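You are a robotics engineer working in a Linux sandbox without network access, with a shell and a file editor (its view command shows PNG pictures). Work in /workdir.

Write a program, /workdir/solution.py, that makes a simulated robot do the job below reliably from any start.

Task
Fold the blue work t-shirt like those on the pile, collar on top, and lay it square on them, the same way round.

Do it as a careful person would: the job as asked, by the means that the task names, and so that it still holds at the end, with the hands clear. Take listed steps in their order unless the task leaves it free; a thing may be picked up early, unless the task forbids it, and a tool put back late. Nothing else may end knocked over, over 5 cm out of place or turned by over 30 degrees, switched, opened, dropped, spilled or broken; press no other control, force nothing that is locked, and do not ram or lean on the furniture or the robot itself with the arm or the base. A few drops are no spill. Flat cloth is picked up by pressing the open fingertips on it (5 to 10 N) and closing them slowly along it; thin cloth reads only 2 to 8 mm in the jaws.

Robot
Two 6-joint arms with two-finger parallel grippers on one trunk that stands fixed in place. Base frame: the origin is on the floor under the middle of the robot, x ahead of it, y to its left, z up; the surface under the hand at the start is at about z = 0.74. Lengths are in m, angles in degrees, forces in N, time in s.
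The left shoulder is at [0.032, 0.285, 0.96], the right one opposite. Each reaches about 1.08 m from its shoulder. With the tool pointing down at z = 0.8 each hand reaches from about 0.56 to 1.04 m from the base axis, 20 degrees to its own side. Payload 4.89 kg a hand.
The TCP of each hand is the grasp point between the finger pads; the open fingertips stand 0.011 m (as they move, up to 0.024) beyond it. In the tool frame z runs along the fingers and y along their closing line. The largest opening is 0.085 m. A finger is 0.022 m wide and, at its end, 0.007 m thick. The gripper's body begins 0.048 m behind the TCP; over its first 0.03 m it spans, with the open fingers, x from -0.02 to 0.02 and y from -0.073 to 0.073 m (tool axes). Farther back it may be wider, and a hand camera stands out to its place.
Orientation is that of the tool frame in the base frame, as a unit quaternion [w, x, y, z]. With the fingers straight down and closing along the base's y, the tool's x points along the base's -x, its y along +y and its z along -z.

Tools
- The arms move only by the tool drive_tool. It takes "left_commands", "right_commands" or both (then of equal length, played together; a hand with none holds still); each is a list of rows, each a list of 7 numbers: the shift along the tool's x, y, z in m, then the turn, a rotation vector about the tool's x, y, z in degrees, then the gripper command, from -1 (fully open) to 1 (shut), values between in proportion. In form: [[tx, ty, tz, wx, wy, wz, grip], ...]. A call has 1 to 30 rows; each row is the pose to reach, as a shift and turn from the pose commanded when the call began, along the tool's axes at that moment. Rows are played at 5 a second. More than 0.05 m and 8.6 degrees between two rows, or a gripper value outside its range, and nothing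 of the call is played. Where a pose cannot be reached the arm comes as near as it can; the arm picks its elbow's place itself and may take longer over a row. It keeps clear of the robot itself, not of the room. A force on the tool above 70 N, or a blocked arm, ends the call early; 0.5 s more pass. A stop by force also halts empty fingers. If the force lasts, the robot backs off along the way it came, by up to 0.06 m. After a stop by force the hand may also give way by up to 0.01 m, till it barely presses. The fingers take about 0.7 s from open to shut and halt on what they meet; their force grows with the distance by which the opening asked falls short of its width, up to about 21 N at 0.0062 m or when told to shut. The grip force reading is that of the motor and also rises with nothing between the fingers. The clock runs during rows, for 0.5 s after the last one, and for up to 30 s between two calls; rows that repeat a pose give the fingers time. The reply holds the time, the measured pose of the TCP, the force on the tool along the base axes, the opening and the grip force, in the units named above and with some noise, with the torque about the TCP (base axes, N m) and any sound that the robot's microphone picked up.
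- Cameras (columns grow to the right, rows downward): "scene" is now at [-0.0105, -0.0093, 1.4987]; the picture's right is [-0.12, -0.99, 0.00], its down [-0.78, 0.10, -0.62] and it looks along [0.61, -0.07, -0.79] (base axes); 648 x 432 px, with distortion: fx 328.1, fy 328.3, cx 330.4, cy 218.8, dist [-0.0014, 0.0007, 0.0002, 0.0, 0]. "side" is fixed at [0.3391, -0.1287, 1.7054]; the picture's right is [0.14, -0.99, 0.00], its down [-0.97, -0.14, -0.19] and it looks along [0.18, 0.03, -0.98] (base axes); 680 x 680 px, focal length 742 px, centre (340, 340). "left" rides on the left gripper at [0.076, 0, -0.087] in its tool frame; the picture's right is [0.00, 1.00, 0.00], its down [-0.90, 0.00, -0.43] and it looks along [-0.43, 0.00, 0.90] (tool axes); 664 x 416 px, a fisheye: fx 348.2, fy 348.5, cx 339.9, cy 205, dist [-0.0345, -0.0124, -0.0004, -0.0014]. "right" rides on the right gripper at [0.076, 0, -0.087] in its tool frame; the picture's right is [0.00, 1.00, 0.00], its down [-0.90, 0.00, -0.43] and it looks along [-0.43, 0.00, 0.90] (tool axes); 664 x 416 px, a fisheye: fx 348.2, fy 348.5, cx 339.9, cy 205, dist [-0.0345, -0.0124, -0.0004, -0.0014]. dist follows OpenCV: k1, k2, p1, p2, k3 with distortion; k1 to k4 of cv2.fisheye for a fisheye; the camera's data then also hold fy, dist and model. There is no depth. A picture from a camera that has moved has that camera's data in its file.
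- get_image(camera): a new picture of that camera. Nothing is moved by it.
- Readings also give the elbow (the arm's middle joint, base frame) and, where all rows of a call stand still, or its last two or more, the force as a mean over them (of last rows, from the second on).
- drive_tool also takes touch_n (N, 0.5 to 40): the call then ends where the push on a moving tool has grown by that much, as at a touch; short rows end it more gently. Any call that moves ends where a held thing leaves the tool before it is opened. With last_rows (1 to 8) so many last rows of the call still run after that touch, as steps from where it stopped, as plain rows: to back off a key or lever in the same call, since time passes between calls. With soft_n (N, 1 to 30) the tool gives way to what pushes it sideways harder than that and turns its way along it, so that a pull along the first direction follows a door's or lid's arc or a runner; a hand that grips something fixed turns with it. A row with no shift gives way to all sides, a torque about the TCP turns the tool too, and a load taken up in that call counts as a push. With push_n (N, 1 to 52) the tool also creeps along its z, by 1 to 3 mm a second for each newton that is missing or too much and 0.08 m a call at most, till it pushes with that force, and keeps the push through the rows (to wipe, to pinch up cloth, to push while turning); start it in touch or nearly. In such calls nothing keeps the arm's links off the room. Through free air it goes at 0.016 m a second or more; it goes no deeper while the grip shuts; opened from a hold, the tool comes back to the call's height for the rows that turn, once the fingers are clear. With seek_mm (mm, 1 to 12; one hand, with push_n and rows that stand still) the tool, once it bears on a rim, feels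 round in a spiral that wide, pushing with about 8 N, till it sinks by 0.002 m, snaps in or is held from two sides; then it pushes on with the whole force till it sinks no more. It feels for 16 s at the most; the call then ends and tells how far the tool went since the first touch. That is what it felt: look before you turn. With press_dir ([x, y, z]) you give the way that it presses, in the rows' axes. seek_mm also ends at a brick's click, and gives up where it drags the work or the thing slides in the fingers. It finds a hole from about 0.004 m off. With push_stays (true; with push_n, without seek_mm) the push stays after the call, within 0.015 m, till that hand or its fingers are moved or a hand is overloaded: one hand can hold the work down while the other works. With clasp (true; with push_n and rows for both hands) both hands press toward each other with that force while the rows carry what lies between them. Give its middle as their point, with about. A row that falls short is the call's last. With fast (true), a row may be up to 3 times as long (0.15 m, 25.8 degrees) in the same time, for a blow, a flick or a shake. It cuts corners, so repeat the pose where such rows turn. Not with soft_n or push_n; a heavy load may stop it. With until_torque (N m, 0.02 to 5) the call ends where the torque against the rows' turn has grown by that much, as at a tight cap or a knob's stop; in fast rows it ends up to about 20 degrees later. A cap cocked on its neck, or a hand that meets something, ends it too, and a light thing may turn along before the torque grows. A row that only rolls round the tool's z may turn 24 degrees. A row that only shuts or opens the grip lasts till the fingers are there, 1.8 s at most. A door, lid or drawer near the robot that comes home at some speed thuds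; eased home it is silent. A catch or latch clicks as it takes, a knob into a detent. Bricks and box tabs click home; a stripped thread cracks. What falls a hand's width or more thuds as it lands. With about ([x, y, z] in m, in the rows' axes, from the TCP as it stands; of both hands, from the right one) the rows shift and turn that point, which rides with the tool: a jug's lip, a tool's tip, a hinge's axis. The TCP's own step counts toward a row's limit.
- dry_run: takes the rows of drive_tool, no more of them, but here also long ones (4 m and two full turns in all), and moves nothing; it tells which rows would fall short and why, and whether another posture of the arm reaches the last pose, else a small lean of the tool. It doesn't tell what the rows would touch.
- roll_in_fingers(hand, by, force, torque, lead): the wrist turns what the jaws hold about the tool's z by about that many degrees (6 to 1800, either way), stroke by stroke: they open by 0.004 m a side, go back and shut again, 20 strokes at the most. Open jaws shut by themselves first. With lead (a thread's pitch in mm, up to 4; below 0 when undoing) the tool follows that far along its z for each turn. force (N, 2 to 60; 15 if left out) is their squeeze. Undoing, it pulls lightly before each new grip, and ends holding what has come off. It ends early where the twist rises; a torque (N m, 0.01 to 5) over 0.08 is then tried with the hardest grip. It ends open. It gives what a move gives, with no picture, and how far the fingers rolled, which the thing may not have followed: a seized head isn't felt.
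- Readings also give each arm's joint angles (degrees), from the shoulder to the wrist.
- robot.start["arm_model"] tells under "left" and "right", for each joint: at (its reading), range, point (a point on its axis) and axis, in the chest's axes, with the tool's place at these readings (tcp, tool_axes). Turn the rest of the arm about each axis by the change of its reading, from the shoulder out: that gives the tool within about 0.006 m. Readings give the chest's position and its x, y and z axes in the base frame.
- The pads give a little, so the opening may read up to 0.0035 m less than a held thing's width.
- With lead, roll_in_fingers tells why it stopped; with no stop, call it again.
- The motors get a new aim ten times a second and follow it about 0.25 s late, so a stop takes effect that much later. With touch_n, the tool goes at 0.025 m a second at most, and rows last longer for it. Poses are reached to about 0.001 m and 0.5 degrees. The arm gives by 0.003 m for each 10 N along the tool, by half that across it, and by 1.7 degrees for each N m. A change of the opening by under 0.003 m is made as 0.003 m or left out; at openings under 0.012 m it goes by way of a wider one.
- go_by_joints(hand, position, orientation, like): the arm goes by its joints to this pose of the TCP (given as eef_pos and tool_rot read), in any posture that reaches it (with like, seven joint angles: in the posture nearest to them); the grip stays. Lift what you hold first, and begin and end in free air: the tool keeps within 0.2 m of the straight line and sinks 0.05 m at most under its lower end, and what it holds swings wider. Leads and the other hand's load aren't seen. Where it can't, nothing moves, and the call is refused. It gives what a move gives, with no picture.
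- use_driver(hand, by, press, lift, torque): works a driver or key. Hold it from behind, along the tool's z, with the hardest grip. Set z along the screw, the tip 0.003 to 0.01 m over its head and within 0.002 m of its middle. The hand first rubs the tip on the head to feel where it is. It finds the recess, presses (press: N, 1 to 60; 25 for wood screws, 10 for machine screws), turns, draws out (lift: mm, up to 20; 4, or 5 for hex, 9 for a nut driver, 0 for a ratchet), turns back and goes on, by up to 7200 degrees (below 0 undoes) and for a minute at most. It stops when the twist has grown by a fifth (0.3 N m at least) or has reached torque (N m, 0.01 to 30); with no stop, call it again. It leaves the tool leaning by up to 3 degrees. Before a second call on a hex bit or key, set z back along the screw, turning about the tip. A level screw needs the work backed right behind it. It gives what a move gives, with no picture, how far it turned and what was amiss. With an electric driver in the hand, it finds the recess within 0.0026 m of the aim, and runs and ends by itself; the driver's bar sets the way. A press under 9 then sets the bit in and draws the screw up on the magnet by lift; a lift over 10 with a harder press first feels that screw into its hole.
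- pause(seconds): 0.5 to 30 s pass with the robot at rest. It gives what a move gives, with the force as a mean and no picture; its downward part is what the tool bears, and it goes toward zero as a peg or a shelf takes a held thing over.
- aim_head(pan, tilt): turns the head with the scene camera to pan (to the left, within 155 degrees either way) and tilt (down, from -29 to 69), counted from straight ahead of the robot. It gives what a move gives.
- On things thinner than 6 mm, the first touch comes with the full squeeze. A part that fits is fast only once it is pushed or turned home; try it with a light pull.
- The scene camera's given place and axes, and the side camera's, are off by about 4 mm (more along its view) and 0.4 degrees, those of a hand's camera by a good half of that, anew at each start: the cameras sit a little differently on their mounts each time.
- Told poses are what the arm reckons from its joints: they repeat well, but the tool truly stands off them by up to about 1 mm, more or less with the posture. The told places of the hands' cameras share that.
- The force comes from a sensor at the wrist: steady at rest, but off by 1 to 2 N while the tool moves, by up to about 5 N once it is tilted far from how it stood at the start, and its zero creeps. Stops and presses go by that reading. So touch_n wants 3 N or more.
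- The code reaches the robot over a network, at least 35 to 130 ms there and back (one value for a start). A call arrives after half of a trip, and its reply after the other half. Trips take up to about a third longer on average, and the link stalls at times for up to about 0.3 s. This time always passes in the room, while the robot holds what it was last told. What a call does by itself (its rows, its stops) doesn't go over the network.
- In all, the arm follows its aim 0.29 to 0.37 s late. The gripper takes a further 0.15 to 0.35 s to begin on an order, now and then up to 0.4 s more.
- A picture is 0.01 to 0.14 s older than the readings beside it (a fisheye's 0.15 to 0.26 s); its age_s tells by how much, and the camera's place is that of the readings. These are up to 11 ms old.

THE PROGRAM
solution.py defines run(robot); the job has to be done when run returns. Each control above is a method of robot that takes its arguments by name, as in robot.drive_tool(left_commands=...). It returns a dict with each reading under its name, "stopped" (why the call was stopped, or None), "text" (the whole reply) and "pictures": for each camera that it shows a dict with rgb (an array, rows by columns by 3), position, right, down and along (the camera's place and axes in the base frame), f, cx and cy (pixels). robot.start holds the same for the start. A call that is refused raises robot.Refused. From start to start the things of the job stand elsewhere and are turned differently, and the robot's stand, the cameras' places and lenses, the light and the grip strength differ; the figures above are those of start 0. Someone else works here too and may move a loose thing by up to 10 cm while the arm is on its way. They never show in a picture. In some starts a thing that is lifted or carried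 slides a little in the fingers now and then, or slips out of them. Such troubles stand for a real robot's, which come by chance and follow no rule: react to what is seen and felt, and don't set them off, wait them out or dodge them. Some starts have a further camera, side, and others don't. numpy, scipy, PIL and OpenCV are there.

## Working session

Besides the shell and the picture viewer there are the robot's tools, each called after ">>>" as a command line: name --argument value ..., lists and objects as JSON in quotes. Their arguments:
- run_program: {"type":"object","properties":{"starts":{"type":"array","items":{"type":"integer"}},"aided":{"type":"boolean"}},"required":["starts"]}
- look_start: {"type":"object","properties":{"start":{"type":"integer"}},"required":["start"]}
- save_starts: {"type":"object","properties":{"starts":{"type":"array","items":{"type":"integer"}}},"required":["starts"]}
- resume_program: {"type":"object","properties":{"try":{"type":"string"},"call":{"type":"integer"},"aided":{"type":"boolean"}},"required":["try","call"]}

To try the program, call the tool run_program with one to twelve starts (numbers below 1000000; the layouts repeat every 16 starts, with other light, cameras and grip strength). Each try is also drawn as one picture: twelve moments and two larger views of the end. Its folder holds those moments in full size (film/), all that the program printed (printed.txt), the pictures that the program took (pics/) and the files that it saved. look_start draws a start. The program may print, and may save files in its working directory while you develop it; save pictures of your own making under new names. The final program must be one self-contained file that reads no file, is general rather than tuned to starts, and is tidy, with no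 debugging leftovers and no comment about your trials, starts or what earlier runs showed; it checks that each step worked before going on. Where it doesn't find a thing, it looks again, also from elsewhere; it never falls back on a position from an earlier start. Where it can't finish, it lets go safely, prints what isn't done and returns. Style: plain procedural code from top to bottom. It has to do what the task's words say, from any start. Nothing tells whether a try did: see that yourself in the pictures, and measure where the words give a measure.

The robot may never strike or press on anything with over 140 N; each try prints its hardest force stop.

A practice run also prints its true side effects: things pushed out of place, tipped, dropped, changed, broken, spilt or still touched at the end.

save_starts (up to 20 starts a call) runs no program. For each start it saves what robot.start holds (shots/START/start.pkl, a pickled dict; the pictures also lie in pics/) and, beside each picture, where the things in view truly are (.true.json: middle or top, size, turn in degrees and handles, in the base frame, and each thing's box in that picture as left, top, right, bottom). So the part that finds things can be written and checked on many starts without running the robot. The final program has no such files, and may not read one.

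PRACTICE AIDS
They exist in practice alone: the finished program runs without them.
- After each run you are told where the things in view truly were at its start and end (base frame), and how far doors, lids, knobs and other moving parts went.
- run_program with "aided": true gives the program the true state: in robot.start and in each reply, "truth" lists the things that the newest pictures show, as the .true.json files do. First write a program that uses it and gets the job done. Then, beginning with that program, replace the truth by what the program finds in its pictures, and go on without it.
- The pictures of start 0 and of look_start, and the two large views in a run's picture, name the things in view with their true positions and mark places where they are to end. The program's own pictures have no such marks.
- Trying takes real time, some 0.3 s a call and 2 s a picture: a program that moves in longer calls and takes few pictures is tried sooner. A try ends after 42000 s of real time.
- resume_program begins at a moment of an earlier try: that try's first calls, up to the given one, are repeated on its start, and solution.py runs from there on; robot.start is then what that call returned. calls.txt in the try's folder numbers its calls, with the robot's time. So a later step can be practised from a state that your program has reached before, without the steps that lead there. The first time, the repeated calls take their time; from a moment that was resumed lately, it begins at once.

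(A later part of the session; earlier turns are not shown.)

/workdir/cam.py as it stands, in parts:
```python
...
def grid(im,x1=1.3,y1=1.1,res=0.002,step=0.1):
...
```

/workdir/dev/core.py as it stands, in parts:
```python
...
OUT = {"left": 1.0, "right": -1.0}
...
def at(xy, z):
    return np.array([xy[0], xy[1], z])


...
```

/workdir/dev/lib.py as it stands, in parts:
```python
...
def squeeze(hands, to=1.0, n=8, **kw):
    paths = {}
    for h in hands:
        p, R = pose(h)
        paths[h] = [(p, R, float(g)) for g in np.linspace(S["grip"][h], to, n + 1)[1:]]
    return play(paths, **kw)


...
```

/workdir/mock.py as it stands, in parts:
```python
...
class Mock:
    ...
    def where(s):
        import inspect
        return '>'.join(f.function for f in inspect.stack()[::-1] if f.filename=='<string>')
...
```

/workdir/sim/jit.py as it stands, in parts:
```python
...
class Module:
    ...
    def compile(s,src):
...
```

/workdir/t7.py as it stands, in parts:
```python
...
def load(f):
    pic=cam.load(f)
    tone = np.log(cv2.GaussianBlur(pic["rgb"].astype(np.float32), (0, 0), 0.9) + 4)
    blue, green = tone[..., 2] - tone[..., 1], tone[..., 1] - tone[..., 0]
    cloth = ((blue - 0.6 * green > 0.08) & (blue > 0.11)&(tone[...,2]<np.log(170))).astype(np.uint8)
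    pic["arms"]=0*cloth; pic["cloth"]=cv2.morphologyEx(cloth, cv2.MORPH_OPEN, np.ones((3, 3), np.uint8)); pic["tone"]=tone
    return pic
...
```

View /workdir/v/m0.png

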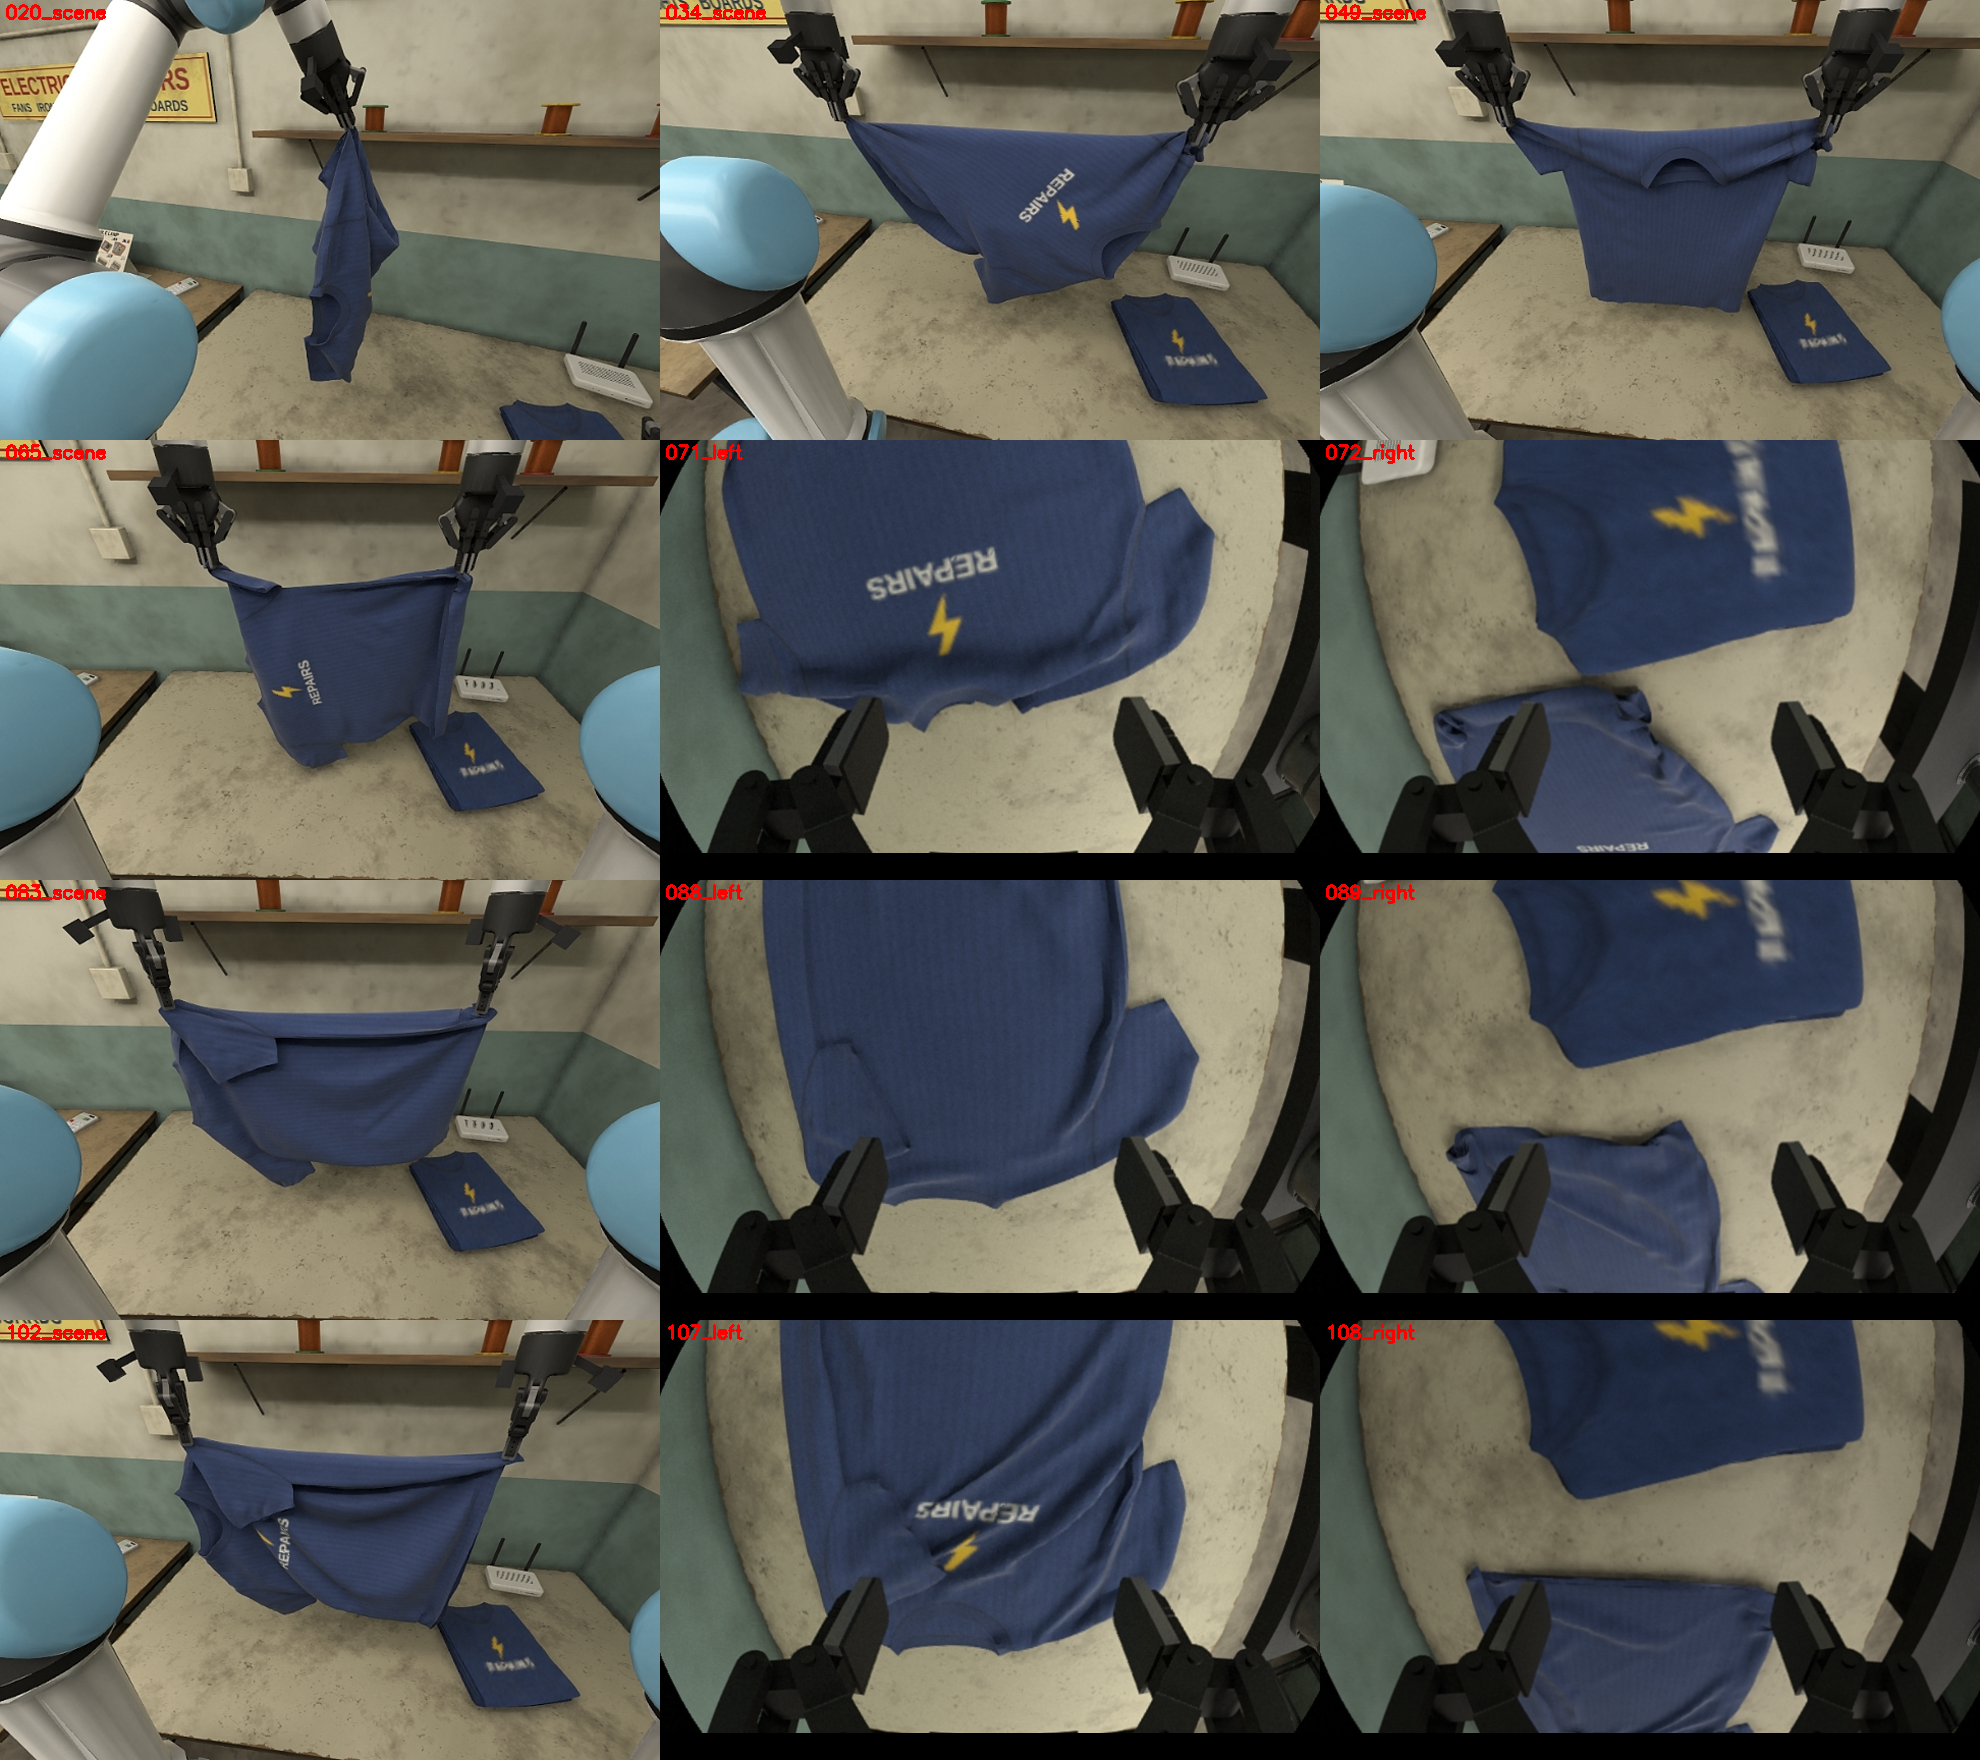

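```bash
cd /workdir/sim && cat > cloth.py <<'EOF'
"""A small XPBD cloth of my own, for trying manoeuvres offline."""
import numpy as np, cv2, os
from jit import Module
T=0.74
SRC='''
def boxes(margin):
    m=PAR[0]*ONE
    for k in range(NP):
        a=X[PR[k*3]]
        b=X[PR[k*3+1]]
        c=X[PR[k*3+2]]
        LO[k]=min(a,b,c)-m
        HI[k]=max(a,b,c)+m+WONE
def add(a,b,c,d,w:f,n:f,mu:f):
    k=CNT[0]
    if k<MAXC:
        CI[k*4]=a
        CI[k*4+1]=b
        CI[k*4+2]=c
        CI[k*4+3]=d
        CW[k]=w
        CN[k]=n
        CNT[0]=k+1
def vt(v,t):
    a=PR[t*3]
    b=PR[t*3+1]
    c=PR[t*3+2]
    if v==a or v==b or v==c: return
    e1=X[b]-X[a]
    e2=X[c]-X[a]
    p=X[v]-X[a]
    n=cross(e1,e2)
    nn=dot(n,n)+1e-14
    u=dot(cross(p,e2),n)/nn
    w=dot(cross(e1,p),n)/nn
    if u<-0.05 or w<-0.05 or u+w>1.05: return
    n=n/sqrt(nn)
    d=dot(p,n)
    if abs(d)>PAR[1]: return
    if d<0.0: n=-n
    add(v,a,b,c,EX-EY*(1-u-w)-EZ*u-WONE*w,n,0.0)
def ee(s,t):
    a=PR[s*3]
    b=PR[s*3+1]
    c=PR[t*3]
    d=PR[t*3+1]
    if a==c or a==d or b==c or b==d: return
    u=X[b]-X[a]
    v=X[d]-X[c]
    r=X[a]-X[c]
    uu=dot(u,u)
    vv=dot(v,v)
    uv=dot(u,v)
    den=uu*vv-uv*uv
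    if den<0.01*uu*vv: return
    ur=dot(u,r)
    vr=dot(v,r)
    p=(uv*vr-vv*ur)/den
    q=(uu*vr-uv*ur)/den
    if p<-0.03 or p>1.03 or q<-0.03 or q>1.03: return
    n=cross(u,v)/sqrt(den)
    h=dot(r,n)
    if abs(h)>PAR[1]: return
    if h<0.0: n=-n
    add(a,b,c,d,EX*(1-p)+EY*p-EZ*(1-q)-WONE*q,n,0.0)
def sweep(axis):
    CNT[0]=0
    for i in range(NE):
        s=OE[i]
        lo=LO[s]
        hi=HI[s]
        end=HIF[s*4+axis]
        for j in range(i+1,NE):
            t=OE[j]
            if LOF[t*4+axis]>end: break
            if (less(LO[t],hi)&less(lo,HI[t]))==15: ee(s,t)
    first=0
    for i in range(NT):
        s=OT[i]
        lo=LO[s]
        hi=HI[s]
        end=HIF[s*4+axis]
        for j in range(first,NV):
            if HIF[OV[j]*4+axis]>LOF[s*4+axis]: break
            first=j
        for j in range(first,NV):
            t=OV[j]
            if LOF[t*4+axis]>end: break
            if (less(LO[t],hi)&less(lo,HI[t]))==15: vt(t,s)
def touch(i,n:f,depth:f,mu:f):
    d=X[i]-P[i]
    d=d-n*dot(d,n)
    X[i]+=n*depth-d*min(1.0,mu*depth/sqrt(dot(d,d)+1e-18))
def steps(count):
    dt=PAR[2]
    for it in range(count):
        for i in range(NV):
            P[i]=X[i]
            FO[i]=-EZ*9.81
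        for k in range(NB):
            w=BW[k]
            a=BI[k*4]
            b=BI[k*4+1]
            c=BI[k*4+2]
            d=BI[k*4+3]
            f=(X[a]*w.x+X[b]*w.y+X[c]*w.z+X[d]*w.w)*PAR[3]
            f+=(V[a]*w.x+V[b]*w.y+V[c]*w.z+V[d]*w.w)*PAR[10]
            FO[a]-=f*w.x
            FO[b]-=f*w.y
            FO[c]-=f*w.z
            FO[d]-=f*w.w
        for i in range(NV):
            V[i]=(V[i]+FO[i]*dt)*(1-dt*PAR[4])
            X[i]+=V[i]*dt
        for rep in range(2):
            for k in range(NS):
                a=SI[k*2]
                b=SI[k*2+1]
                e=X[b]-X[a]
                l=sqrt(dot(e,e))
                e=e*((l-SL[k])*SK[k]/l)
                X[a]+=e
                X[b]-=e
            for k in range(CNT[1]):
                a=AI[k*3]
                b=AI[k*3+1]
                c=AI[k*3+2]
                w=AW[k]
                if rep==0: AP[k]+=AD[k]
                e=(AP[k]-X[a]*w.x-X[b]*w.y-X[c]*w.z)*0.6
                AF[k]+=e/dot(w,w)
                e=e/dot(w,w)
                X[a]+=e*w.x
                X[b]+=e*w.y
                X[c]+=e*w.z
        for k in range(CNT[0]):
            a=CI[k*4]
            b=CI[k*4+1]
            c=CI[k*4+2]
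            d=CI[k*4+3]
            w=CW[k]
            n=CN[k]
            r=X[a]*w.x+X[b]*w.y+X[c]*w.z+X[d]*w.w
            depth=PAR[5]-dot(r,n)
            if depth>0.0:
                depth=min(depth,0.0006)
                r-=P[a]*w.x+P[b]*w.y+P[c]*w.z+P[d]*w.w
                r-=n*dot(r,n)
                f=(n*depth-r*min(1.0,PAR[6]*depth/sqrt(dot(r,r)+1e-18)))/dot(w,w)
                X[a]+=f*w.x
                X[b]+=f*w.y
                X[c]+=f*w.z
                X[d]+=f*w.w
        for k in range(CNT[2]):
            s=SP[k]+SD[k]
            SP[k]=s
            for i in range(NV):
                r=X[i]-s
                l=dot(r,r)
                if l<SR[k]*SR[k]:
                    l=sqrt(l)
                    n=r/l
                    depth=min(SR[k]-l,0.001)
                    r=X[i]-P[i]-SD[k]
                    r-=n*dot(r,n)
                    X[i]+=n*depth-r*min(1.0,depth/sqrt(dot(r,r)+1e-18))
        top=0.0
        for i in range(NV):
            p=X[i]
            if p.z<0.7412:
                gx=p.x-PAR[8]+0.002
                gy=PAR[9]-p.y+0.002
                gz=0.7412-p.z
                if gx>0.0 and gy>0.0 and gz<0.045:
                    if gz<gx and gz<gy: touch(i,EZ,gz,PAR[7])
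                    elif gx<gy: touch(i,-EX,gx,PAR[7])
                    else: touch(i,EY,gy,PAR[7])
                if p.z<0.002: touch(i,EZ,0.002-p.z,1.0)
            if p.z<0.7805:
                r=p-BOX[0]
                u=dot(r,BOX[1])
                v=dot(r,BOX[2])
                gx=0.188-abs(u)
                gy=0.145-abs(v)
                gz=0.7805-p.z
                if gx>0.0 and gy>0.0 and gz<0.05:
                    if gz<gx and gz<gy: touch(i,EZ,gz,PAR[7])
                    elif gx<gy: touch(i,BOX[1]*(u/abs(u)),min(gx,0.001),PAR[7])
                    else: touch(i,BOX[2]*(v/abs(v)),min(gy,0.001),PAR[7])
            V[i]=(X[i]-P[i])/dt
            top=max(top,dot(V[i],V[i]))
        PAR[11]=top
def raster(W,H):
    for t in range(NT):
        a=PR[(NV+NE+t)*3]
        b=PR[(NV+NE+t)*3+1]
        c=PR[(NV+NE+t)*3+2]
        A=PX[a]
        B=PX[b]
        C=PX[c]
        lo=min(A,B,C)
        hi=max(A,B,C)
        if lo.z<=0.0: continue
        e1=B-A
        e2=C-A
        den=e1.x*e2.y-e1.y*e2.x
        if abs(den)<1e-6: continue
        for y in range(int(max(lo.y,0.0)),int(min(hi.y+1,H))):
            for x in range(int(max(lo.x,0.0)),int(min(hi.x+1,W))):
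                u=((x-A.x)*e2.y-(y-A.y)*e2.x)/den
                v=(e1.x*(y-A.y)-e1.y*(x-A.x))/den
                if u>=0.0 and v>=0.0 and u+v<=1.0:
                    z=A.z+u*e1.z+v*e2.z
                    k=y*W+x
                    if z>ZB[k]:
                        ZB[k]=z
                        o=(AT[a]*((1-u-v)*A.z)+AT[b]*(u*B.z)+AT[c]*(v*C.z))/z
                        OUT[k]=o+WONE*(den/abs(den))
'''
PATTERN=np.array([(0,0.024),(0.025,0.022),(0.05,0.014),(0.075,0),(0.21,0.06),(0.345,0.19),(0.27,0.29),(0.22,0.235),(0.22,0.64),(0,0.64)])
def mesh():
    half=[0,0.025,0.05,0.075,0.104,0.133,0.162,0.191,0.22]; xs=[-x for x in half[:0:-1]]+half
    U=[]; grid=np.zeros((23,len(xs)),int)
    for j,x in enumerate(xs):
        top=np.interp(abs(x),*PATTERN[:6].T)
        for i,y in enumerate([*np.linspace(top,0.235,8),*np.linspace(0.235,0.64,16)[1:]]): grid[i,j]=len(U); U.append((x,y))
    grids=[grid]
    for s,col in ((-1,0),(1,-1)):
        g=np.zeros((8,5),int); g[:,0]=grid[:8,col]
        for i in range(8):
            a=np.array(U[g[i,0]]); b=(PATTERN[5]+(PATTERN[6]-PATTERN[5])*i/7)*[s,1]
            for j in range(1,5): g[i,j]=len(U); U.append(tuple(a+(b-a)*j/4))
        grids.append(g)
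    U=np.array(U); tris=[]; struct=set(); diag=set()
    for g in grids:
        for i in range(g.shape[0]-1):
            for j in range(g.shape[1]-1):
                a,b,c,d=g[i,j],g[i,j+1],g[i+1,j+1],g[i+1,j]
                struct|={tuple(sorted(e)) for e in((a,b),(b,c),(c,d),(d,a))}; diag|={(a,c),(b,d)}
                first=(i+j)%2 if g is grid else np.linalg.norm(U[a]-U[c])<np.linalg.norm(U[b]-U[d])
                tris+=[(a,b,c),(a,c,d)] if first else [(a,b,d),(b,c,d)]
    tris=np.array(tris); e1,e2=U[tris[:,1]]-U[tris[:,0]],U[tris[:,2]]-U[tris[:,0]]
    flip=e1[:,0]*e2[:,1]-e1[:,1]*e2[:,0]>0; tris[flip]=tris[flip][:,::-1]   # with (across,down)->(leftward,toward) the normal is the print side
    return U,tris,sorted(struct),sorted(diag)
class Cloth:
    DT=0.001; SUB=4
    def __init__(s,stretch=300.,shear=8.,bend=4e-6,mu=0.7,mu_self=0.6,drag=2.5,thick=0.0024):
        s.U,s.tris,struct,diag=mesh(); U=s.U; n=len(U); s.m=0.1/n
        faces={}
        for t in s.tris:
            for k in range(3): faces.setdefault(tuple(sorted((t[k],t[(k+1)%3]))),[]).append(t[(k+2)%3])
        edges=np.array(list(faces)); s.edges=edges; s.rim=[e for e,o in faces.items() if len(o)==1]; BI=[];BW=[]
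        cot=lambda a,b:(a@b)/abs(a[0]*b[1]-a[1]*b[0]); area=lambda a,b:abs(a[0]*b[1]-a[1]*b[0])/2
        for (a,b),o in faces.items():
            if len(o)==2:
                c,d=o; e0,e1,e2,e3,e4=U[b]-U[a],U[c]-U[a],U[d]-U[a],U[c]-U[b],U[d]-U[b]
                c1,c2,c3,c4=cot(e0,e1),cot(e0,e2),cot(-e0,e3),cot(-e0,e4)
                w=np.array([c3+c4,c1+c2,-c1-c3,-c2-c4])*np.sqrt(3/max(area(e0,e1)+area(e0,e2),5e-4))
                BI.append((a,b,c,d)); BW.append(w*min(1,400/np.linalg.norm(w)))
        SI=np.array(struct+diag); k=np.array([stretch]*len(struct)+[shear]*len(diag)); order=np.random.default_rng(0).permutation(len(SI)); SI,k=SI[order],k[order]
        k=k/2*s.DT**2/s.m; f4=lambda *sh:np.zeros(sh,'f4'); i4=lambda a:np.ascontiguousarray(a,'i4').ravel()
        PR=np.concatenate([np.repeat(np.arange(n)[:,None],3,1),edges[:,[0,1,1]],s.tris]); NP=len(PR); MAXC=60000
        e=s.e=dict(X=f4(n,4),P=f4(n,4),V=f4(n,4),FO=f4(n,4),PR=i4(PR),NP=NP,NV=n,NE=len(edges),NT=len(s.tris),LO=f4(NP,4),HI=f4(NP,4),PAR=f4(16),CNT=np.zeros(4,'i4'),MAXC=MAXC,
            CI=np.zeros(MAXC*4,'i4'),CW=f4(MAXC,4),CN=f4(MAXC,4),OE=np.zeros(len(edges),'i4'),OT=np.zeros(len(s.tris),'i4'),OV=np.zeros(n,'i4'),
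            ONE=(1,1,1,0),WONE=(0,0,0,1),EX=(1,0,0,0),EY=(0,1,0,0),EZ=(0,0,1,0),NB=len(BI),BI=i4(BI),BW=np.array(BW,'f4'),
            NS=len(SI),SI=i4(SI),SL=np.linalg.norm(U[SI[:,0]]-U[SI[:,1]],axis=1).astype('f4'),SK=(k/(1+2*k)).astype('f4'),
            AI=np.zeros(600,'i4'),AW=f4(200,4),AP=f4(200,4),AD=f4(200,4),AF=f4(200,4),BOX=f4(3,4),SP=f4(64,4),SD=f4(64,4),SR=f4(64),
            PX=f4(n,4),AT=f4(n,4),ZB=f4(1200*1200),OUT=f4(1200*1200,4))
        e['LOF']=e['LO'].ravel(); e['HIF']=e['HI'].ravel(); s.mod=Module(e); s.f=s.mod.compile(SRC)
        s.thick=thick; e['PAR'][:11]=[0,0,s.DT,bend/s.m,drag,thick,mu_self,mu,-9,9,bend/s.m*0.01]
        s.X=e['X'][:,:3]; s.V=e['V'][:,:3]; s.pile([9,9,0]); s.pins=[]; s.still=0
    def pile(s,p):
        a=np.radians(p[2]); s.e['BOX'][:,:2]=[p[:2],(np.cos(a),np.sin(a)),(-np.sin(a),np.cos(a))]
    def flat(s,fit,face=True,z=T+0.0013):
        a=np.radians(fit[2]); t=np.array([np.cos(a),np.sin(a)]); l=np.array([-t[1],t[0]])*(1 if face else -1)
        s.X[:,:2]=np.array(fit[:2])+s.U[:,:1]*l+s.U[:,1:]*t; s.X[:,2]=z; s.V[:]=0
    def under(s,xy,pts=None):
        """the triangles (index, weights) whose plan view holds xy"""
        Q=(s.X[:,:2] if pts is None else pts)[s.tris]; e1,e2,p=Q[:,1]-Q[:,0],Q[:,2]-Q[:,0],xy-Q[:,0]
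        cr=lambda a,b:a[:,0]*b[:,1]-a[:,1]*b[:,0]; den=cr(e1,e2)+1e-12; u,v=cr(p,e2)/den,cr(e1,p)/den
        return [(k,np.array([1-u[k]-v[k],u[k],v[k]])) for k in np.flatnonzero((u>=-1e-4)&(v>=-1e-4)&(u+v<=1+1e-4))]
    def point(s,uv):
        k,w=s.under(np.array(uv)*[0.999,0.999]+[0,0.0004],s.U)[0]; return w@s.X[s.tris[k]]
    def set_pins(s,pins):
        s.pins=pins; e=s.e; e['CNT'][1]=len(pins); s.still=0
        for i,(k,w) in enumerate(pins): e['AI'][3*i:3*i+3]=s.tris[k]; e['AW'][i,:3]=w; e['AP'][i,:3]=w@s.X[s.tris[k]]
    def advance(s,frames,goal=None,balls=None):
        """frames of 4 ms; the pins and balls go linearly to their goals; returns the pins' mean forces"""
        e=s.e; n=len(s.pins); nb=0 if balls is None else len(balls[0]); count=frames*s.SUB
        if n: e['AD'][:n,:3]=(goal-e['AP'][:n,:3])/count; e['AF'][:]=0
        e['CNT'][2]=nb
        if nb: e['SP'][:nb,:3]=balls[0]; e['SD'][:nb,:3]=(balls[1]-balls[0])/count; e['SR'][:nb]=balls[2]
        if nb or (n and np.abs(e['AD'][:n]).max()>1e-6): s.still=0
        if s.still>0.3: return np.zeros((n,3))
        before=s.X.copy(); axis=int(np.ptp(s.X,axis=0).argmax()); NV,NE=e['NV'],e['NE']
        for _ in range(frames):
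            margin=min(0.006,0.001+np.sqrt(e['PAR'][11])*s.DT*s.SUB*1.5); e['PAR'][:2]=(s.thick+margin)/2,s.thick+margin
            s.f['boxes'](0); lo=e['LO'][:,axis]
            e['OV'][:]=lo[:NV].argsort(); e['OE'][:]=lo[NV:NV+NE].argsort()+NV; e['OT'][:]=lo[NV+NE:].argsort()+NV+NE
            s.f['sweep'](axis); s.f['steps'](s.SUB)
        s.still=s.still+count*s.DT if np.abs(s.X-before).max()<0.004*count*s.DT else 0
        return -e['AF'][:n,:3]*s.m/s.DT**2/count
    def normals(s):
        Q=s.X[s.tris]; n=np.cross(Q[:,1]-Q[:,0],Q[:,2]-Q[:,0]); N=np.zeros_like(s.X)
        for k in range(3): np.add.at(N,s.tris[:,k],n)
        return N/(np.linalg.norm(N,axis=1,keepdims=True)+1e-12)
    def draw(s,im,u,v,inv,zb=None,marks=False):
        """rasterise into im; inv is the inverse distance (<=0: not drawn)"""
        e=s.e; H,W=im.shape[:2]; e['PX'][:,:3]=np.stack([u,v,inv],-1); N=s.normals()
        e['AT'][:,:2]=s.U; e['AT'][:,2]=0.55+0.45*np.abs(N@np.array([-0.45,0.3,0.84])); e['ZB'][:H*W]=0 if zb is None else zb.ravel(); e['OUT'][:H*W]=0
        s.f['raster'](W,H); o=e['OUT'][:H*W].reshape(H,W,4); m=o[...,3]!=0; q=o[m]
        i,j=(q[:,1]*1000).astype(int).clip(0,639),(q[:,0]*1000+350).astype(int).clip(0,699); front=q[:,3]<0
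        col=np.where(front[:,None],TEX[i,j],(BACK if marks else BLUE)); im[m]=(col*q[:,2:3]*(1.5 if marks else 1.1)).clip(0,255)
        if marks:
            z=e['ZB'][:H*W].reshape(H,W); uv=o[...,:2]; jump=(np.abs(uv-np.roll(uv,1,0)).sum(-1)>0.02)|(np.abs(uv-np.roll(uv,1,1)).sum(-1)>0.02); im[jump]=20
        return o
    def view(s,centre,size=1.0,px=400,kind='top',bg=(170,165,135)):
        im=np.zeros((px,px,3),'u1'); im[:]=bg; d=s.X-np.array([*centre,T][:3]); k=px/size
        a,b,c={'top':(-d[:,1],-d[:,0],d[:,2]),'front':(-d[:,1],-d[:,2],-d[:,0]),'side':(d[:,0],-d[:,2],-d[:,1])}[kind]
        if kind=='top':
            B=s.e['BOX'][:,:2]; cs=np.array([B[0]+B[1]*.186*i+B[2]*.143*j for i,j in((1,1),(1,-1),(-1,-1),(-1,1))])-centre[:2]
            cv2.fillPoly(im,[np.round(px/2-cs[:,::-1]*k).astype(np.int32)],(120,150,120))
        else: im[int(px/2+(centre[2]-T)*k):]=(120,110,90)
        s.draw(im,px/2+a*k,px/2+b*k,1+c*0.1,marks=True); return im
BLUE=np.array([40,52,90]); BACK=np.array([75,60,85]); TEX=np.zeros((640,700,3),'u1'); TEX[:]=BLUE
cv2.ellipse(TEX,(350,0),(72,62),0,0,180,(28,38,68),5); cv2.putText(TEX,'REPAIRS',(275,252),0,1.15,(185,185,185),4)
cv2.fillPoly(TEX,[np.array([(366,125),(330,172),(348,172),(334,212),(370,160),(352,160)])],(200,160,40))
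def sheet(ims,cols,path='/workdir/v/m0.png',labels=None):
    ims=[i.copy() for i in ims]
    for i,l in zip(ims,labels or []): cv2.putText(i,str(l),(4,16),0,0.5,(255,0,0),1,cv2.LINE_AA)
    while len(ims)%cols: ims.append(ims[0]*0)
    cv2.imwrite(path,np.vstack([np.hstack(ims[k:k+cols]) for k in range(0,len(ims),cols)])[...,::-1])
EOF
cat > rig.py <<'EOF'
"""Two bare pinching points, without arms."""
import numpy as np
from cloth import *
H=('left','right')
class Rig:
    def __init__(s,**k): s.c=Cloth(**k); s.grips={}; s.pos={}; s.yaw={}; s.t=0
    def sync(s): s.c.set_pins([(k,w) for h in s.grips for k,w,_ in s.grips[h]])
    def goals(s,pos,yaw,squeeze={}):
        out=[]
        for h in s.grips:
            a=np.radians(yaw[h]); R=np.array([[np.cos(a),-np.sin(a),0],[np.sin(a),np.cos(a),0],[0,0,1]])
            out+=[pos[h]+R@(l[0]+(l[1]-l[0])*squeeze.get(h,1)) for _,_,l in s.grips[h]]
        return np.array(out)
    def pinch(s,targets,width=0.04,floor=T):
        for h,(xy,yaw) in targets.items():
            s.grips[h]=grab(s.c,np.array([*xy[:2],floor]),yaw,width); s.pos[h]=np.array([*xy[:2],floor]); s.yaw[h]=yaw
        s.sync()
        for q in np.linspace(0,1,16)[1:]: s.c.advance(10,s.goals(s.pos,s.yaw,{h:q for h in targets}))
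        s.t+=0.6
    def release(s,*hands,wait=0.6):
        for h in hands or H: s.grips.pop(h,None)
        s.sync(); s.wait(wait)
    def wait(s,t):
        f=None
        for _ in range(int(t/0.04)): f=s.c.advance(10,s.goals(s.pos,s.yaw))
        s.t+=t; return f
    def go(s,speed=0.22,yaw={},until=None,**to):
        p0,y0=dict(s.pos),dict(s.yaw); n=max([1]+[int(np.linalg.norm(np.array(to[h])-p0[h])/speed/0.04) for h in to]+[int(abs(yaw[h]-y0[h])/1.7) for h in yaw])
        for q in np.arange(1,n+1)/n:
            for h in to: s.pos[h]=p0[h]+(np.array(to[h])-p0[h])*q
            for h in yaw: s.yaw[h]=y0[h]+(yaw[h]-y0[h])*q
            f=s.c.advance(10,s.goals(s.pos,s.yaw)); s.t+=0.04
            if until and abs(f[:len(next(iter(s.grips.values()))),1].sum())>until: break
        return f
def grab(c,p,yaw,width):
    """material points under the two fingertips: (triangle, weights, (offset when open, offset when shut))"""
    a=np.radians(yaw); x,y=np.array([np.cos(a),np.sin(a)]),np.array([-np.sin(a),np.cos(a)]); out=[]
    for sx in(-0.008,0.008):
        for sy in(-1,0,1):
            xy=p[:2]+x*sx+y*sy*(width/2+0.002)
            hits=sorted(((w@c.X[c.tris[k]])[2]-p[2],k,w) for k,w in c.under(xy)); hits=[q for i,q in enumerate(hits) if -0.005<q[0]<0.05 and (i==0 or q[0]-hits[i-1][0]>2e-4)]
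            for i,(z,k,w) in enumerate(hits):
                out.append((k,w,(np.array([sx,sy*(width/2+0.002),z]),np.array([sx,sy*(0.004+0.002*i),0.0015+0.002*i+(sy==0)*(width/2-0.005)]))))
    return out
EOF
cat > c1.py <<'EOF'
from rig import *
import time,sys
ims=[];lab=[]
for par in [dict(stretch=300,shear=8,bend=4e-6),dict(stretch=300,shear=2,bend=4e-6),dict(stretch=300,shear=30,bend=4e-6),dict(stretch=300,shear=8,bend=1e-6),dict(stretch=300,shear=8,bend=1.5e-5)]:
    r=Rig(**par); c=r.c; c.flat([0.6,0.35,-90]); t0=time.time()
    r.pinch({'left':(c.point((-0.195,0.07)),-66),'right':(c.point((-0.205,0.625)),45)})
    L,R=r.pos['left'],r.pos['right']; span=np.linalg.norm(L-R)
    r.go(left=[0.52,span/2,1.4],right=[0.52,-span/2,1.4],speed=0.35); r.wait(0.5)
    r.go(left=[0.52,0.42,1.4],right=[0.52,-0.42,1.4],speed=0.03,until=3); s3=r.pos['left'][1]*2
    r.go(left=[0.52,0.3,1.4],right=[0.52,-0.3,1.4]); f=r.wait(1.5)
    print(par,round(span,3),'3N at',round(s3,3),'depth',1.4-c.X[:,2].min(),f[:len(r.grips['left'])].sum(0))
    ims.append(c.view([0.5,0,1.1],0.9,390,'front')); lab.append(list(par.values()))
    r.go(left=[0.35,0.3,T+0.56],right=[0.35,-0.3,T+0.56],speed=0.3); r.go(left=[0.88,0.3,T+0.035],right=[0.88,-0.3,T+0.035],speed=0.3); r.wait(0.5); r.release(wait=1.5)
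    ims.append(c.view([0.65,0],0.9,390)); lab.append('')
    print(r.t,time.time()-t0)
sheet(ims[::2]+ims[1::2],5,labels=lab[::2])
EOF
python3 c1.py
```

```text
{'stretch': 300, 'shear': 8, 'bend': 4e-06} 0.555 3N at 0.649 depth 0.5314359 [ 0.02040853 -1.5613525  -0.52932537]
11.239999999999977 1.611830711364746
{'stretch': 300, 'shear': 2, 'bend': 4e-06} 0.555 3N at 0.659 depth 0.54842156 [ 0.01949868 -1.4630678  -0.5492561 ]
11.439999999999973 1.6671345233917236
{'stretch': 300, 'shear': 30, 'bend': 4e-06} 0.555 3N at 0.632 depth 0.52034414 [ 0.03688359 -1.939096   -0.5330292 ]
10.919999999999984 1.426246166229248
{'stretch': 300, 'shear': 8, 'bend': 1e-06} 0.555 3N at 0.649 depth 0.5312801 [ 0.02022686 -1.5631661  -0.5265753 ]
11.239999999999977 1.591294765472412
{'stretch': 300, 'shear': 8, 'bend': 1.5e-05} 0.555 3N at 0.649 depth 0.53166085 [ 0.01986648 -1.5565654  -0.5292473 ]
11.239999999999977 1.5110986232757568
```

View /workdir/v/m0.png

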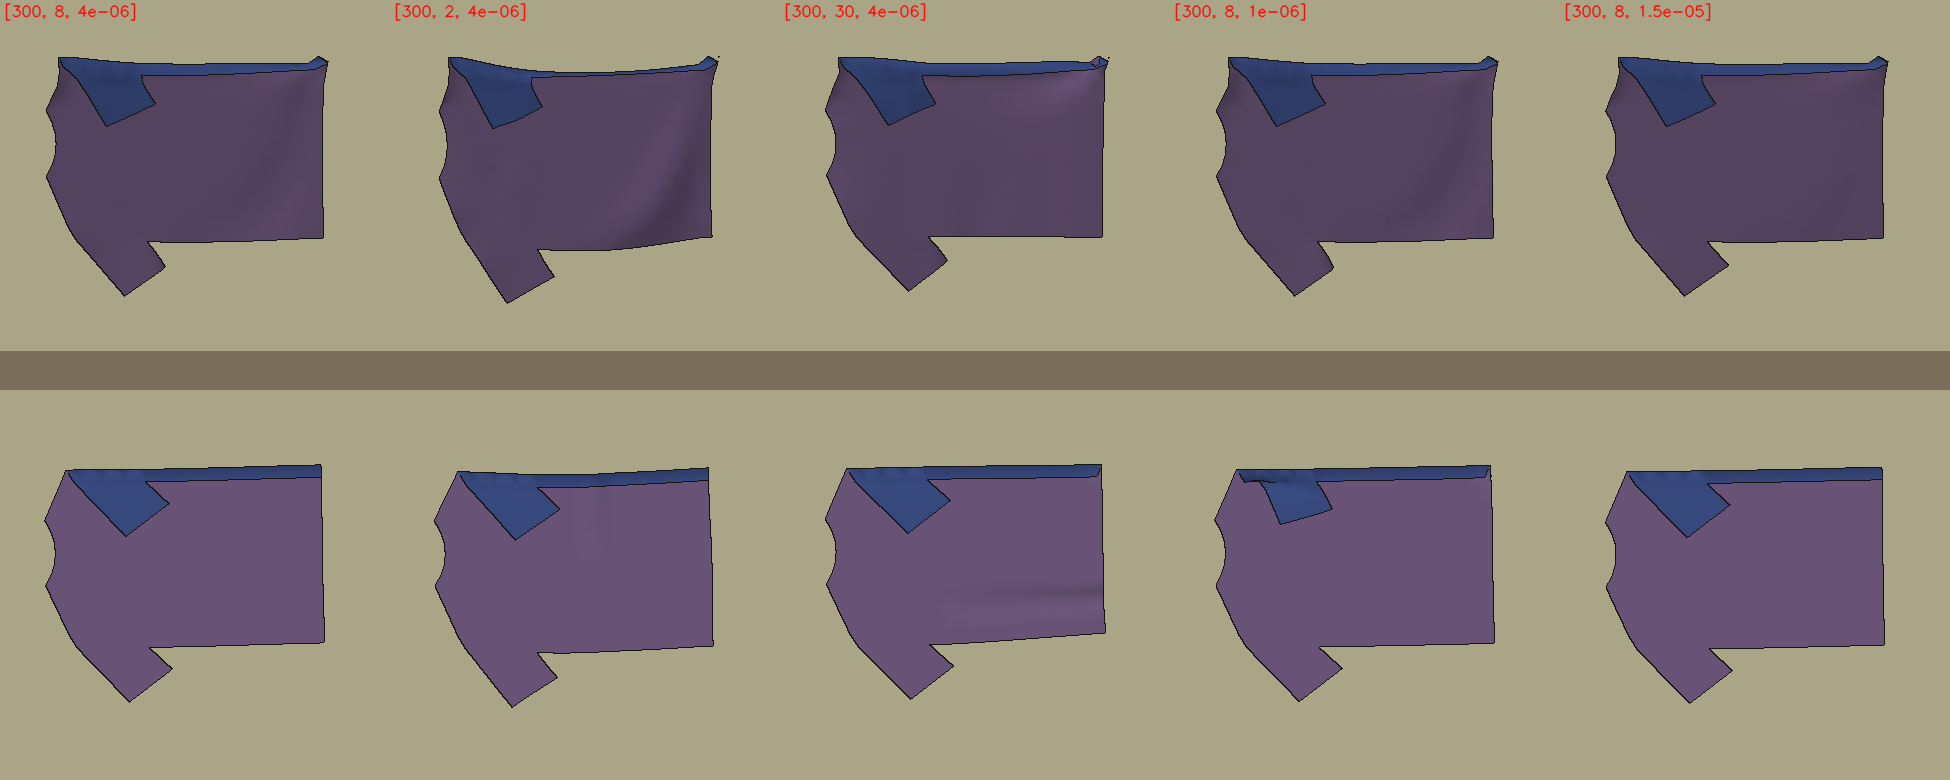

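```bash
cd /workdir/sim && sed -i 's/DT=0.001; SUB=4/DT=0.0005; SUB=8/; s/stretch=300.,shear=8./stretch=1200.,shear=2./' cloth.py && cat > c2.py <<'EOF'
from rig import *
import json,time
G={}; exec(open('/workdir/solution.py').read(),G)
import re
def cam(run,name):
    j=json.load(open(f'/workdir/runs/{run}/pics/{name}.json')); j['rgb']=cv2.imread(f'/workdir/runs/{run}/pics/{name}.png')[...,::-1].copy(); return j
j=cam('013_start13','102_scene'); print({k:v for k,v in j.items() if k!='rgb'})
EOF
python3 c2.py; cd ..; grep -n "t=1[34][0-9]\.\|target\|hanging\|truth" runs/013_start13/log.txt | awk -F: '$1>150' | sed -n 1,48p | cut -c1-230
```

```text
{'position': [0.0026, 0.0104, 1.5236], 'right': [0.1168, -0.9932, 0.0], 'down': [-0.5662, -0.0666, -0.8216], 'along': [0.816, 0.0959, -0.5701], 'f': 267.8, 'cx': 330.4, 'cy': 218.8, 'fy': 268.0, 'dist': [-0.0014, 0.0007, 0.0002, 0.0, 0], 'model': 'radial', 'age_s': 0.056}
151:   truth right [[0.483, -0.137, 0.75], [0.856, -0.143, 0.748], [0.718, 0.377, 0.747], [0.456, 0.348, 0.741]] [0.715, 0.492, 0.742] 0.79 0.766
153:target left [0.517, 0.446] [0.447, -0.895] 0 -> [0.519, 0.441] [0.447, -0.895]
154:target right [0.5, -0.13] [0.675, 0.738] 0.045 ->
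155:   truth scene [[0.483, -0.137, 0.75], [0.856, -0.143, 0.748], [0.718, 0.377, 0.747], [0.456, 0.348, 0.741]] [0.715, 0.492, 0.742] 0.79 0.766
158:   truth left [[0.483, -0.137, 0.75], [0.856, -0.143, 0.748], [0.718, 0.377, 0.747], [0.456, 0.348, 0.741]] [0.715, 0.492, 0.742] 0.79 0.766
162:   truth left [[0.483, -0.137, 0.75], [0.856, -0.143, 0.748], [0.718, 0.377, 0.747], [0.456, 0.348, 0.741]] [0.715, 0.492, 0.742] 0.79 0.766
164:target left [0.442, -0.118] [0.917, 0.399] 0.02 -> [0.458, -0.104] [0.979, 0.206]
168:   truth scene [[0.555, 0.162, 1.513], [0.491, 0.154, 1.166], [0.584, 0.079, 0.815], [0.551, 0.156, 0.985]] [0.561, 0.235, 0.826] 0.08 1.55
170:hanging 0.74 0 0.0
172:   truth scene [[0.535, 0.381, 1.207], [0.508, 0.366, 0.853], [0.533, -0.033, 0.744], [0.522, 0.23, 0.753]] [0.596, 0.102, 0.742] 0.18 1.248
175:   truth right [[0.535, 0.381, 1.207], [0.508, 0.366, 0.853], [0.533, -0.033, 0.744], [0.522, 0.23, 0.753]] [0.596, 0.102, 0.742] 0.18 1.248
177:target right [0.564, -0.018] [0.0, 1.0] 0.045 -> [0.552, -0.011] [-0.005, 1.0]
184:   truth scene [[0.506, 0.461, 1.354], [0.488, 0.203, 1.099], [0.502, -0.244, 1.376], [0.55, 0.218, 0.903]] [0.542, -0.127, 1.053] 0.15 1.39
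186:hanging 0.468 0 0.721
188:   truth scene [[0.731, 0.492, 0.874], [0.574, 0.226, 0.754], [0.73, -0.215, 0.896], [0.435, 0.246, 0.741]] [0.571, -0.1, 0.744] 0.47 0.91
193:   truth left [[0.778, 0.446, 0.742], [0.58, 0.218, 0.754], [0.73, -0.215, 0.896], [0.441, 0.249, 0.741]] [0.567, -0.102, 0.742] 0.48 0.91
195:target left [0.433, 0.249] [1.0, 0.0] 0.045 -> [0.453, 0.252] [0.973, -0.229]
199:   truth scene [[0.778, 0.446, 0.742], [0.58, 0.219, 0.754], [0.73, -0.216, 0.896], [0.445, 0.254, 0.741]] [0.563, -0.097, 0.748] 0.47 0.91
```

```bash
cd /workdir && sed -n 112,152p runs/013_start13/log.txt | cut -c1-220
```

```text
   pic 24 scene
hanging 0.524 0 0.581
t=119.1 n=19 real=133 | l [0.894 0.432 0.775] F[-0.1, -0.3, 1.4] w=0.004 | r [ 0.893 -0.142  0.776] F[0.7, 0.6, 1.7] w=0.0044
t=121.3 n=1 real=55 | l [0.894 0.432 0.775] F[0.3, 0.4, -0.2] w=0.0448 | r [ 0.893 -0.142  0.776] F[1.0, -0.1, 0.3] w=0.0444
t=125.0 n=14 real=35 | l [0.635 0.197 1.01 ] F[-0.2, -0.4, 0.2] w=0.0848 | r [ 0.615 -0.325  1.009] F[1.5, 0.4, -0.3] w=0.0852
   truth left [[0.868, -0.163, 0.75], [0.628, -0.155, 0.742], [0.421, 0.304, 0.741], [0.766, 0.388, 0.75]] [0.712, 0.469, 0.742] 0.76 0.777
   pic 25 left
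   truth right [[0.868, -0.163, 0.75], [0.628, -0.155, 0.742], [0.421, 0.304, 0.741], [0.766, 0.388, 0.75]] [0.712, 0.469, 0.742] 0.76 0.777
   pic 26 right
collars [(9.0, [0.712, 0.483, -89.728])] [0.695, 0.476, -90.0]
side [0.712, 0.483, -89.728] [0.712, 0.483, -85.263] faults [-0.035, 0.025, 0.011] sleeve True face False
t=128.2 n=6 real=2 | l [0.514 0.426 0.881] F[0.4, -0.3, -0.3] w=0.0448 | r [ 0.587 -0.178  0.881] F[0.6, 0.5, 0.9] w=0.0452
   truth left [[0.868, -0.163, 0.75], [0.628, -0.155, 0.742], [0.421, 0.304, 0.741], [0.766, 0.388, 0.75]] [0.712, 0.469, 0.742] 0.76 0.777
   pic 27 left
   truth right [[0.868, -0.163, 0.75], [0.628, -0.155, 0.742], [0.421, 0.304, 0.741], [0.766, 0.388, 0.75]] [0.712, 0.469, 0.742] 0.76 0.777
   pic 28 right
target left [0.513, 0.427] [0.411, -0.912] 0 -> [0.523, 0.403] [0.411, -0.912]
target right [0.587, -0.178] [0.704, 0.71] 0.045 -> [0.594, -0.161] [0.381, 0.925]
t=134.8 n=27 real=22 | l [0.524 0.404 0.765] F[-1.6, -1.1, 7.3] w=0.0404 | r [ 0.595 -0.161  0.765] F[-0.4, -0.3, 6.1] w=0.0404
t=136.8 n=2 real=59 | l [0.525 0.403 0.766] F[0.1, 0.1, 12.5] w=0.0036 | r [ 0.595 -0.161  0.766] F[1.8, -0.9, 10.9] w=0.004
t=139.8 n=11 real=71 | l [0.521 0.342 1.395] F[0.2, 0.0, -1.1] w=0.0036 | r [ 0.524 -0.212  1.396] F[0.7, 0.4, 0.3] w=0.004
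   >> stopped in row 3 (left hand): the force on the tool changed by as much as was asked; the commanded pose now lies on the row's line, as far along as the tool got
t=142.1 n=8 real=41 | l [0.52  0.374 1.396] F[0.1, -2.5, -0.8] w=0.0036 | r [ 0.522 -0.243  1.396] F[0.7, 2.0, 0.2] w=0.004
t=143.1 n=1 real=17 | l [0.52  0.364 1.396] F[0.6, -1.0, -1.2] w=0.0036 | r [ 0.523 -0.234  1.396] F[0.1, 1.1, -0.2] w=0.004
   truth scene [[0.502, -0.21, 0.971], [0.519, -0.231, 1.354], [0.494, 0.3, 1.218], [0.58, 0.267, 0.85]] [0.513, 0.397, 1.197] 0.14 1.384
   pic 29 scene
hanging 0.496 150 0.598
t=149.1 n=18 real=99 | l [0.868 0.451 0.776] F[-0.5, -0.3, 0.6] w=0.0036 | r [ 0.869 -0.145  0.777] F[0.1, -0.1, 0.4] w=0.004
t=150.6 n=1 real=37 | l [0.868 0.452 0.776] F[0.1, -0.3, 0.3] w=0.0448 | r [ 0.869 -0.145  0.777] F[0.4, 0.0, 0.0] w=0.0448
t=154.3 n=15 real=27 | l [0.636 0.203 1.01 ] F[-0.3, -0.3, -0.1] w=0.0848 | r [ 0.616 -0.316  1.01 ] F[0.7, 0.4, 0.1] w=0.0848
   truth left [[0.483, -0.137, 0.75], [0.856, -0.143, 0.748], [0.718, 0.377, 0.747], [0.456, 0.348, 0.741]] [0.715, 0.492, 0.742] 0.79 0.766
   pic 30 left
   truth right [[0.483, -0.137, 0.75], [0.856, -0.143, 0.748], [0.718, 0.377, 0.747], [0.456, 0.348, 0.741]] [0.715, 0.492, 0.742] 0.79 0.766
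   pic 31 right
collars [(6.4, [0.714, 0.51, -87.445])] [0.695, 0.485, -90.0]
side [0.714, 0.51, -87.445] [0.714, 0.51, -94.468] faults [0.029, 0.033, -0.018] sleeve True face True
t=157.7 n=6 real=2 | l [0.516 0.445 0.882] F[-0.3, -0.8, 0.3] w=0.0448 | r [ 0.5   -0.13   0.881] F[0.3, 0.5, 0.1] w=0.0448
   truth left [[0.483, -0.137, 0.75], [0.856, -0.143, 0.748], [0.718, 0.377, 0.747], [0.456, 0.348, 0.741]] [0.715, 0.492, 0.742] 0.79 0.766
   pic 32 left
   truth right [[0.483, -0.137, 0.75], [0.856, -0.143, 0.748], [0.718, 0.377, 0.747], [0.456, 0.348, 0.741]] [0.715, 0.492, 0.742] 0.79 0.766
   pic 33 right
```

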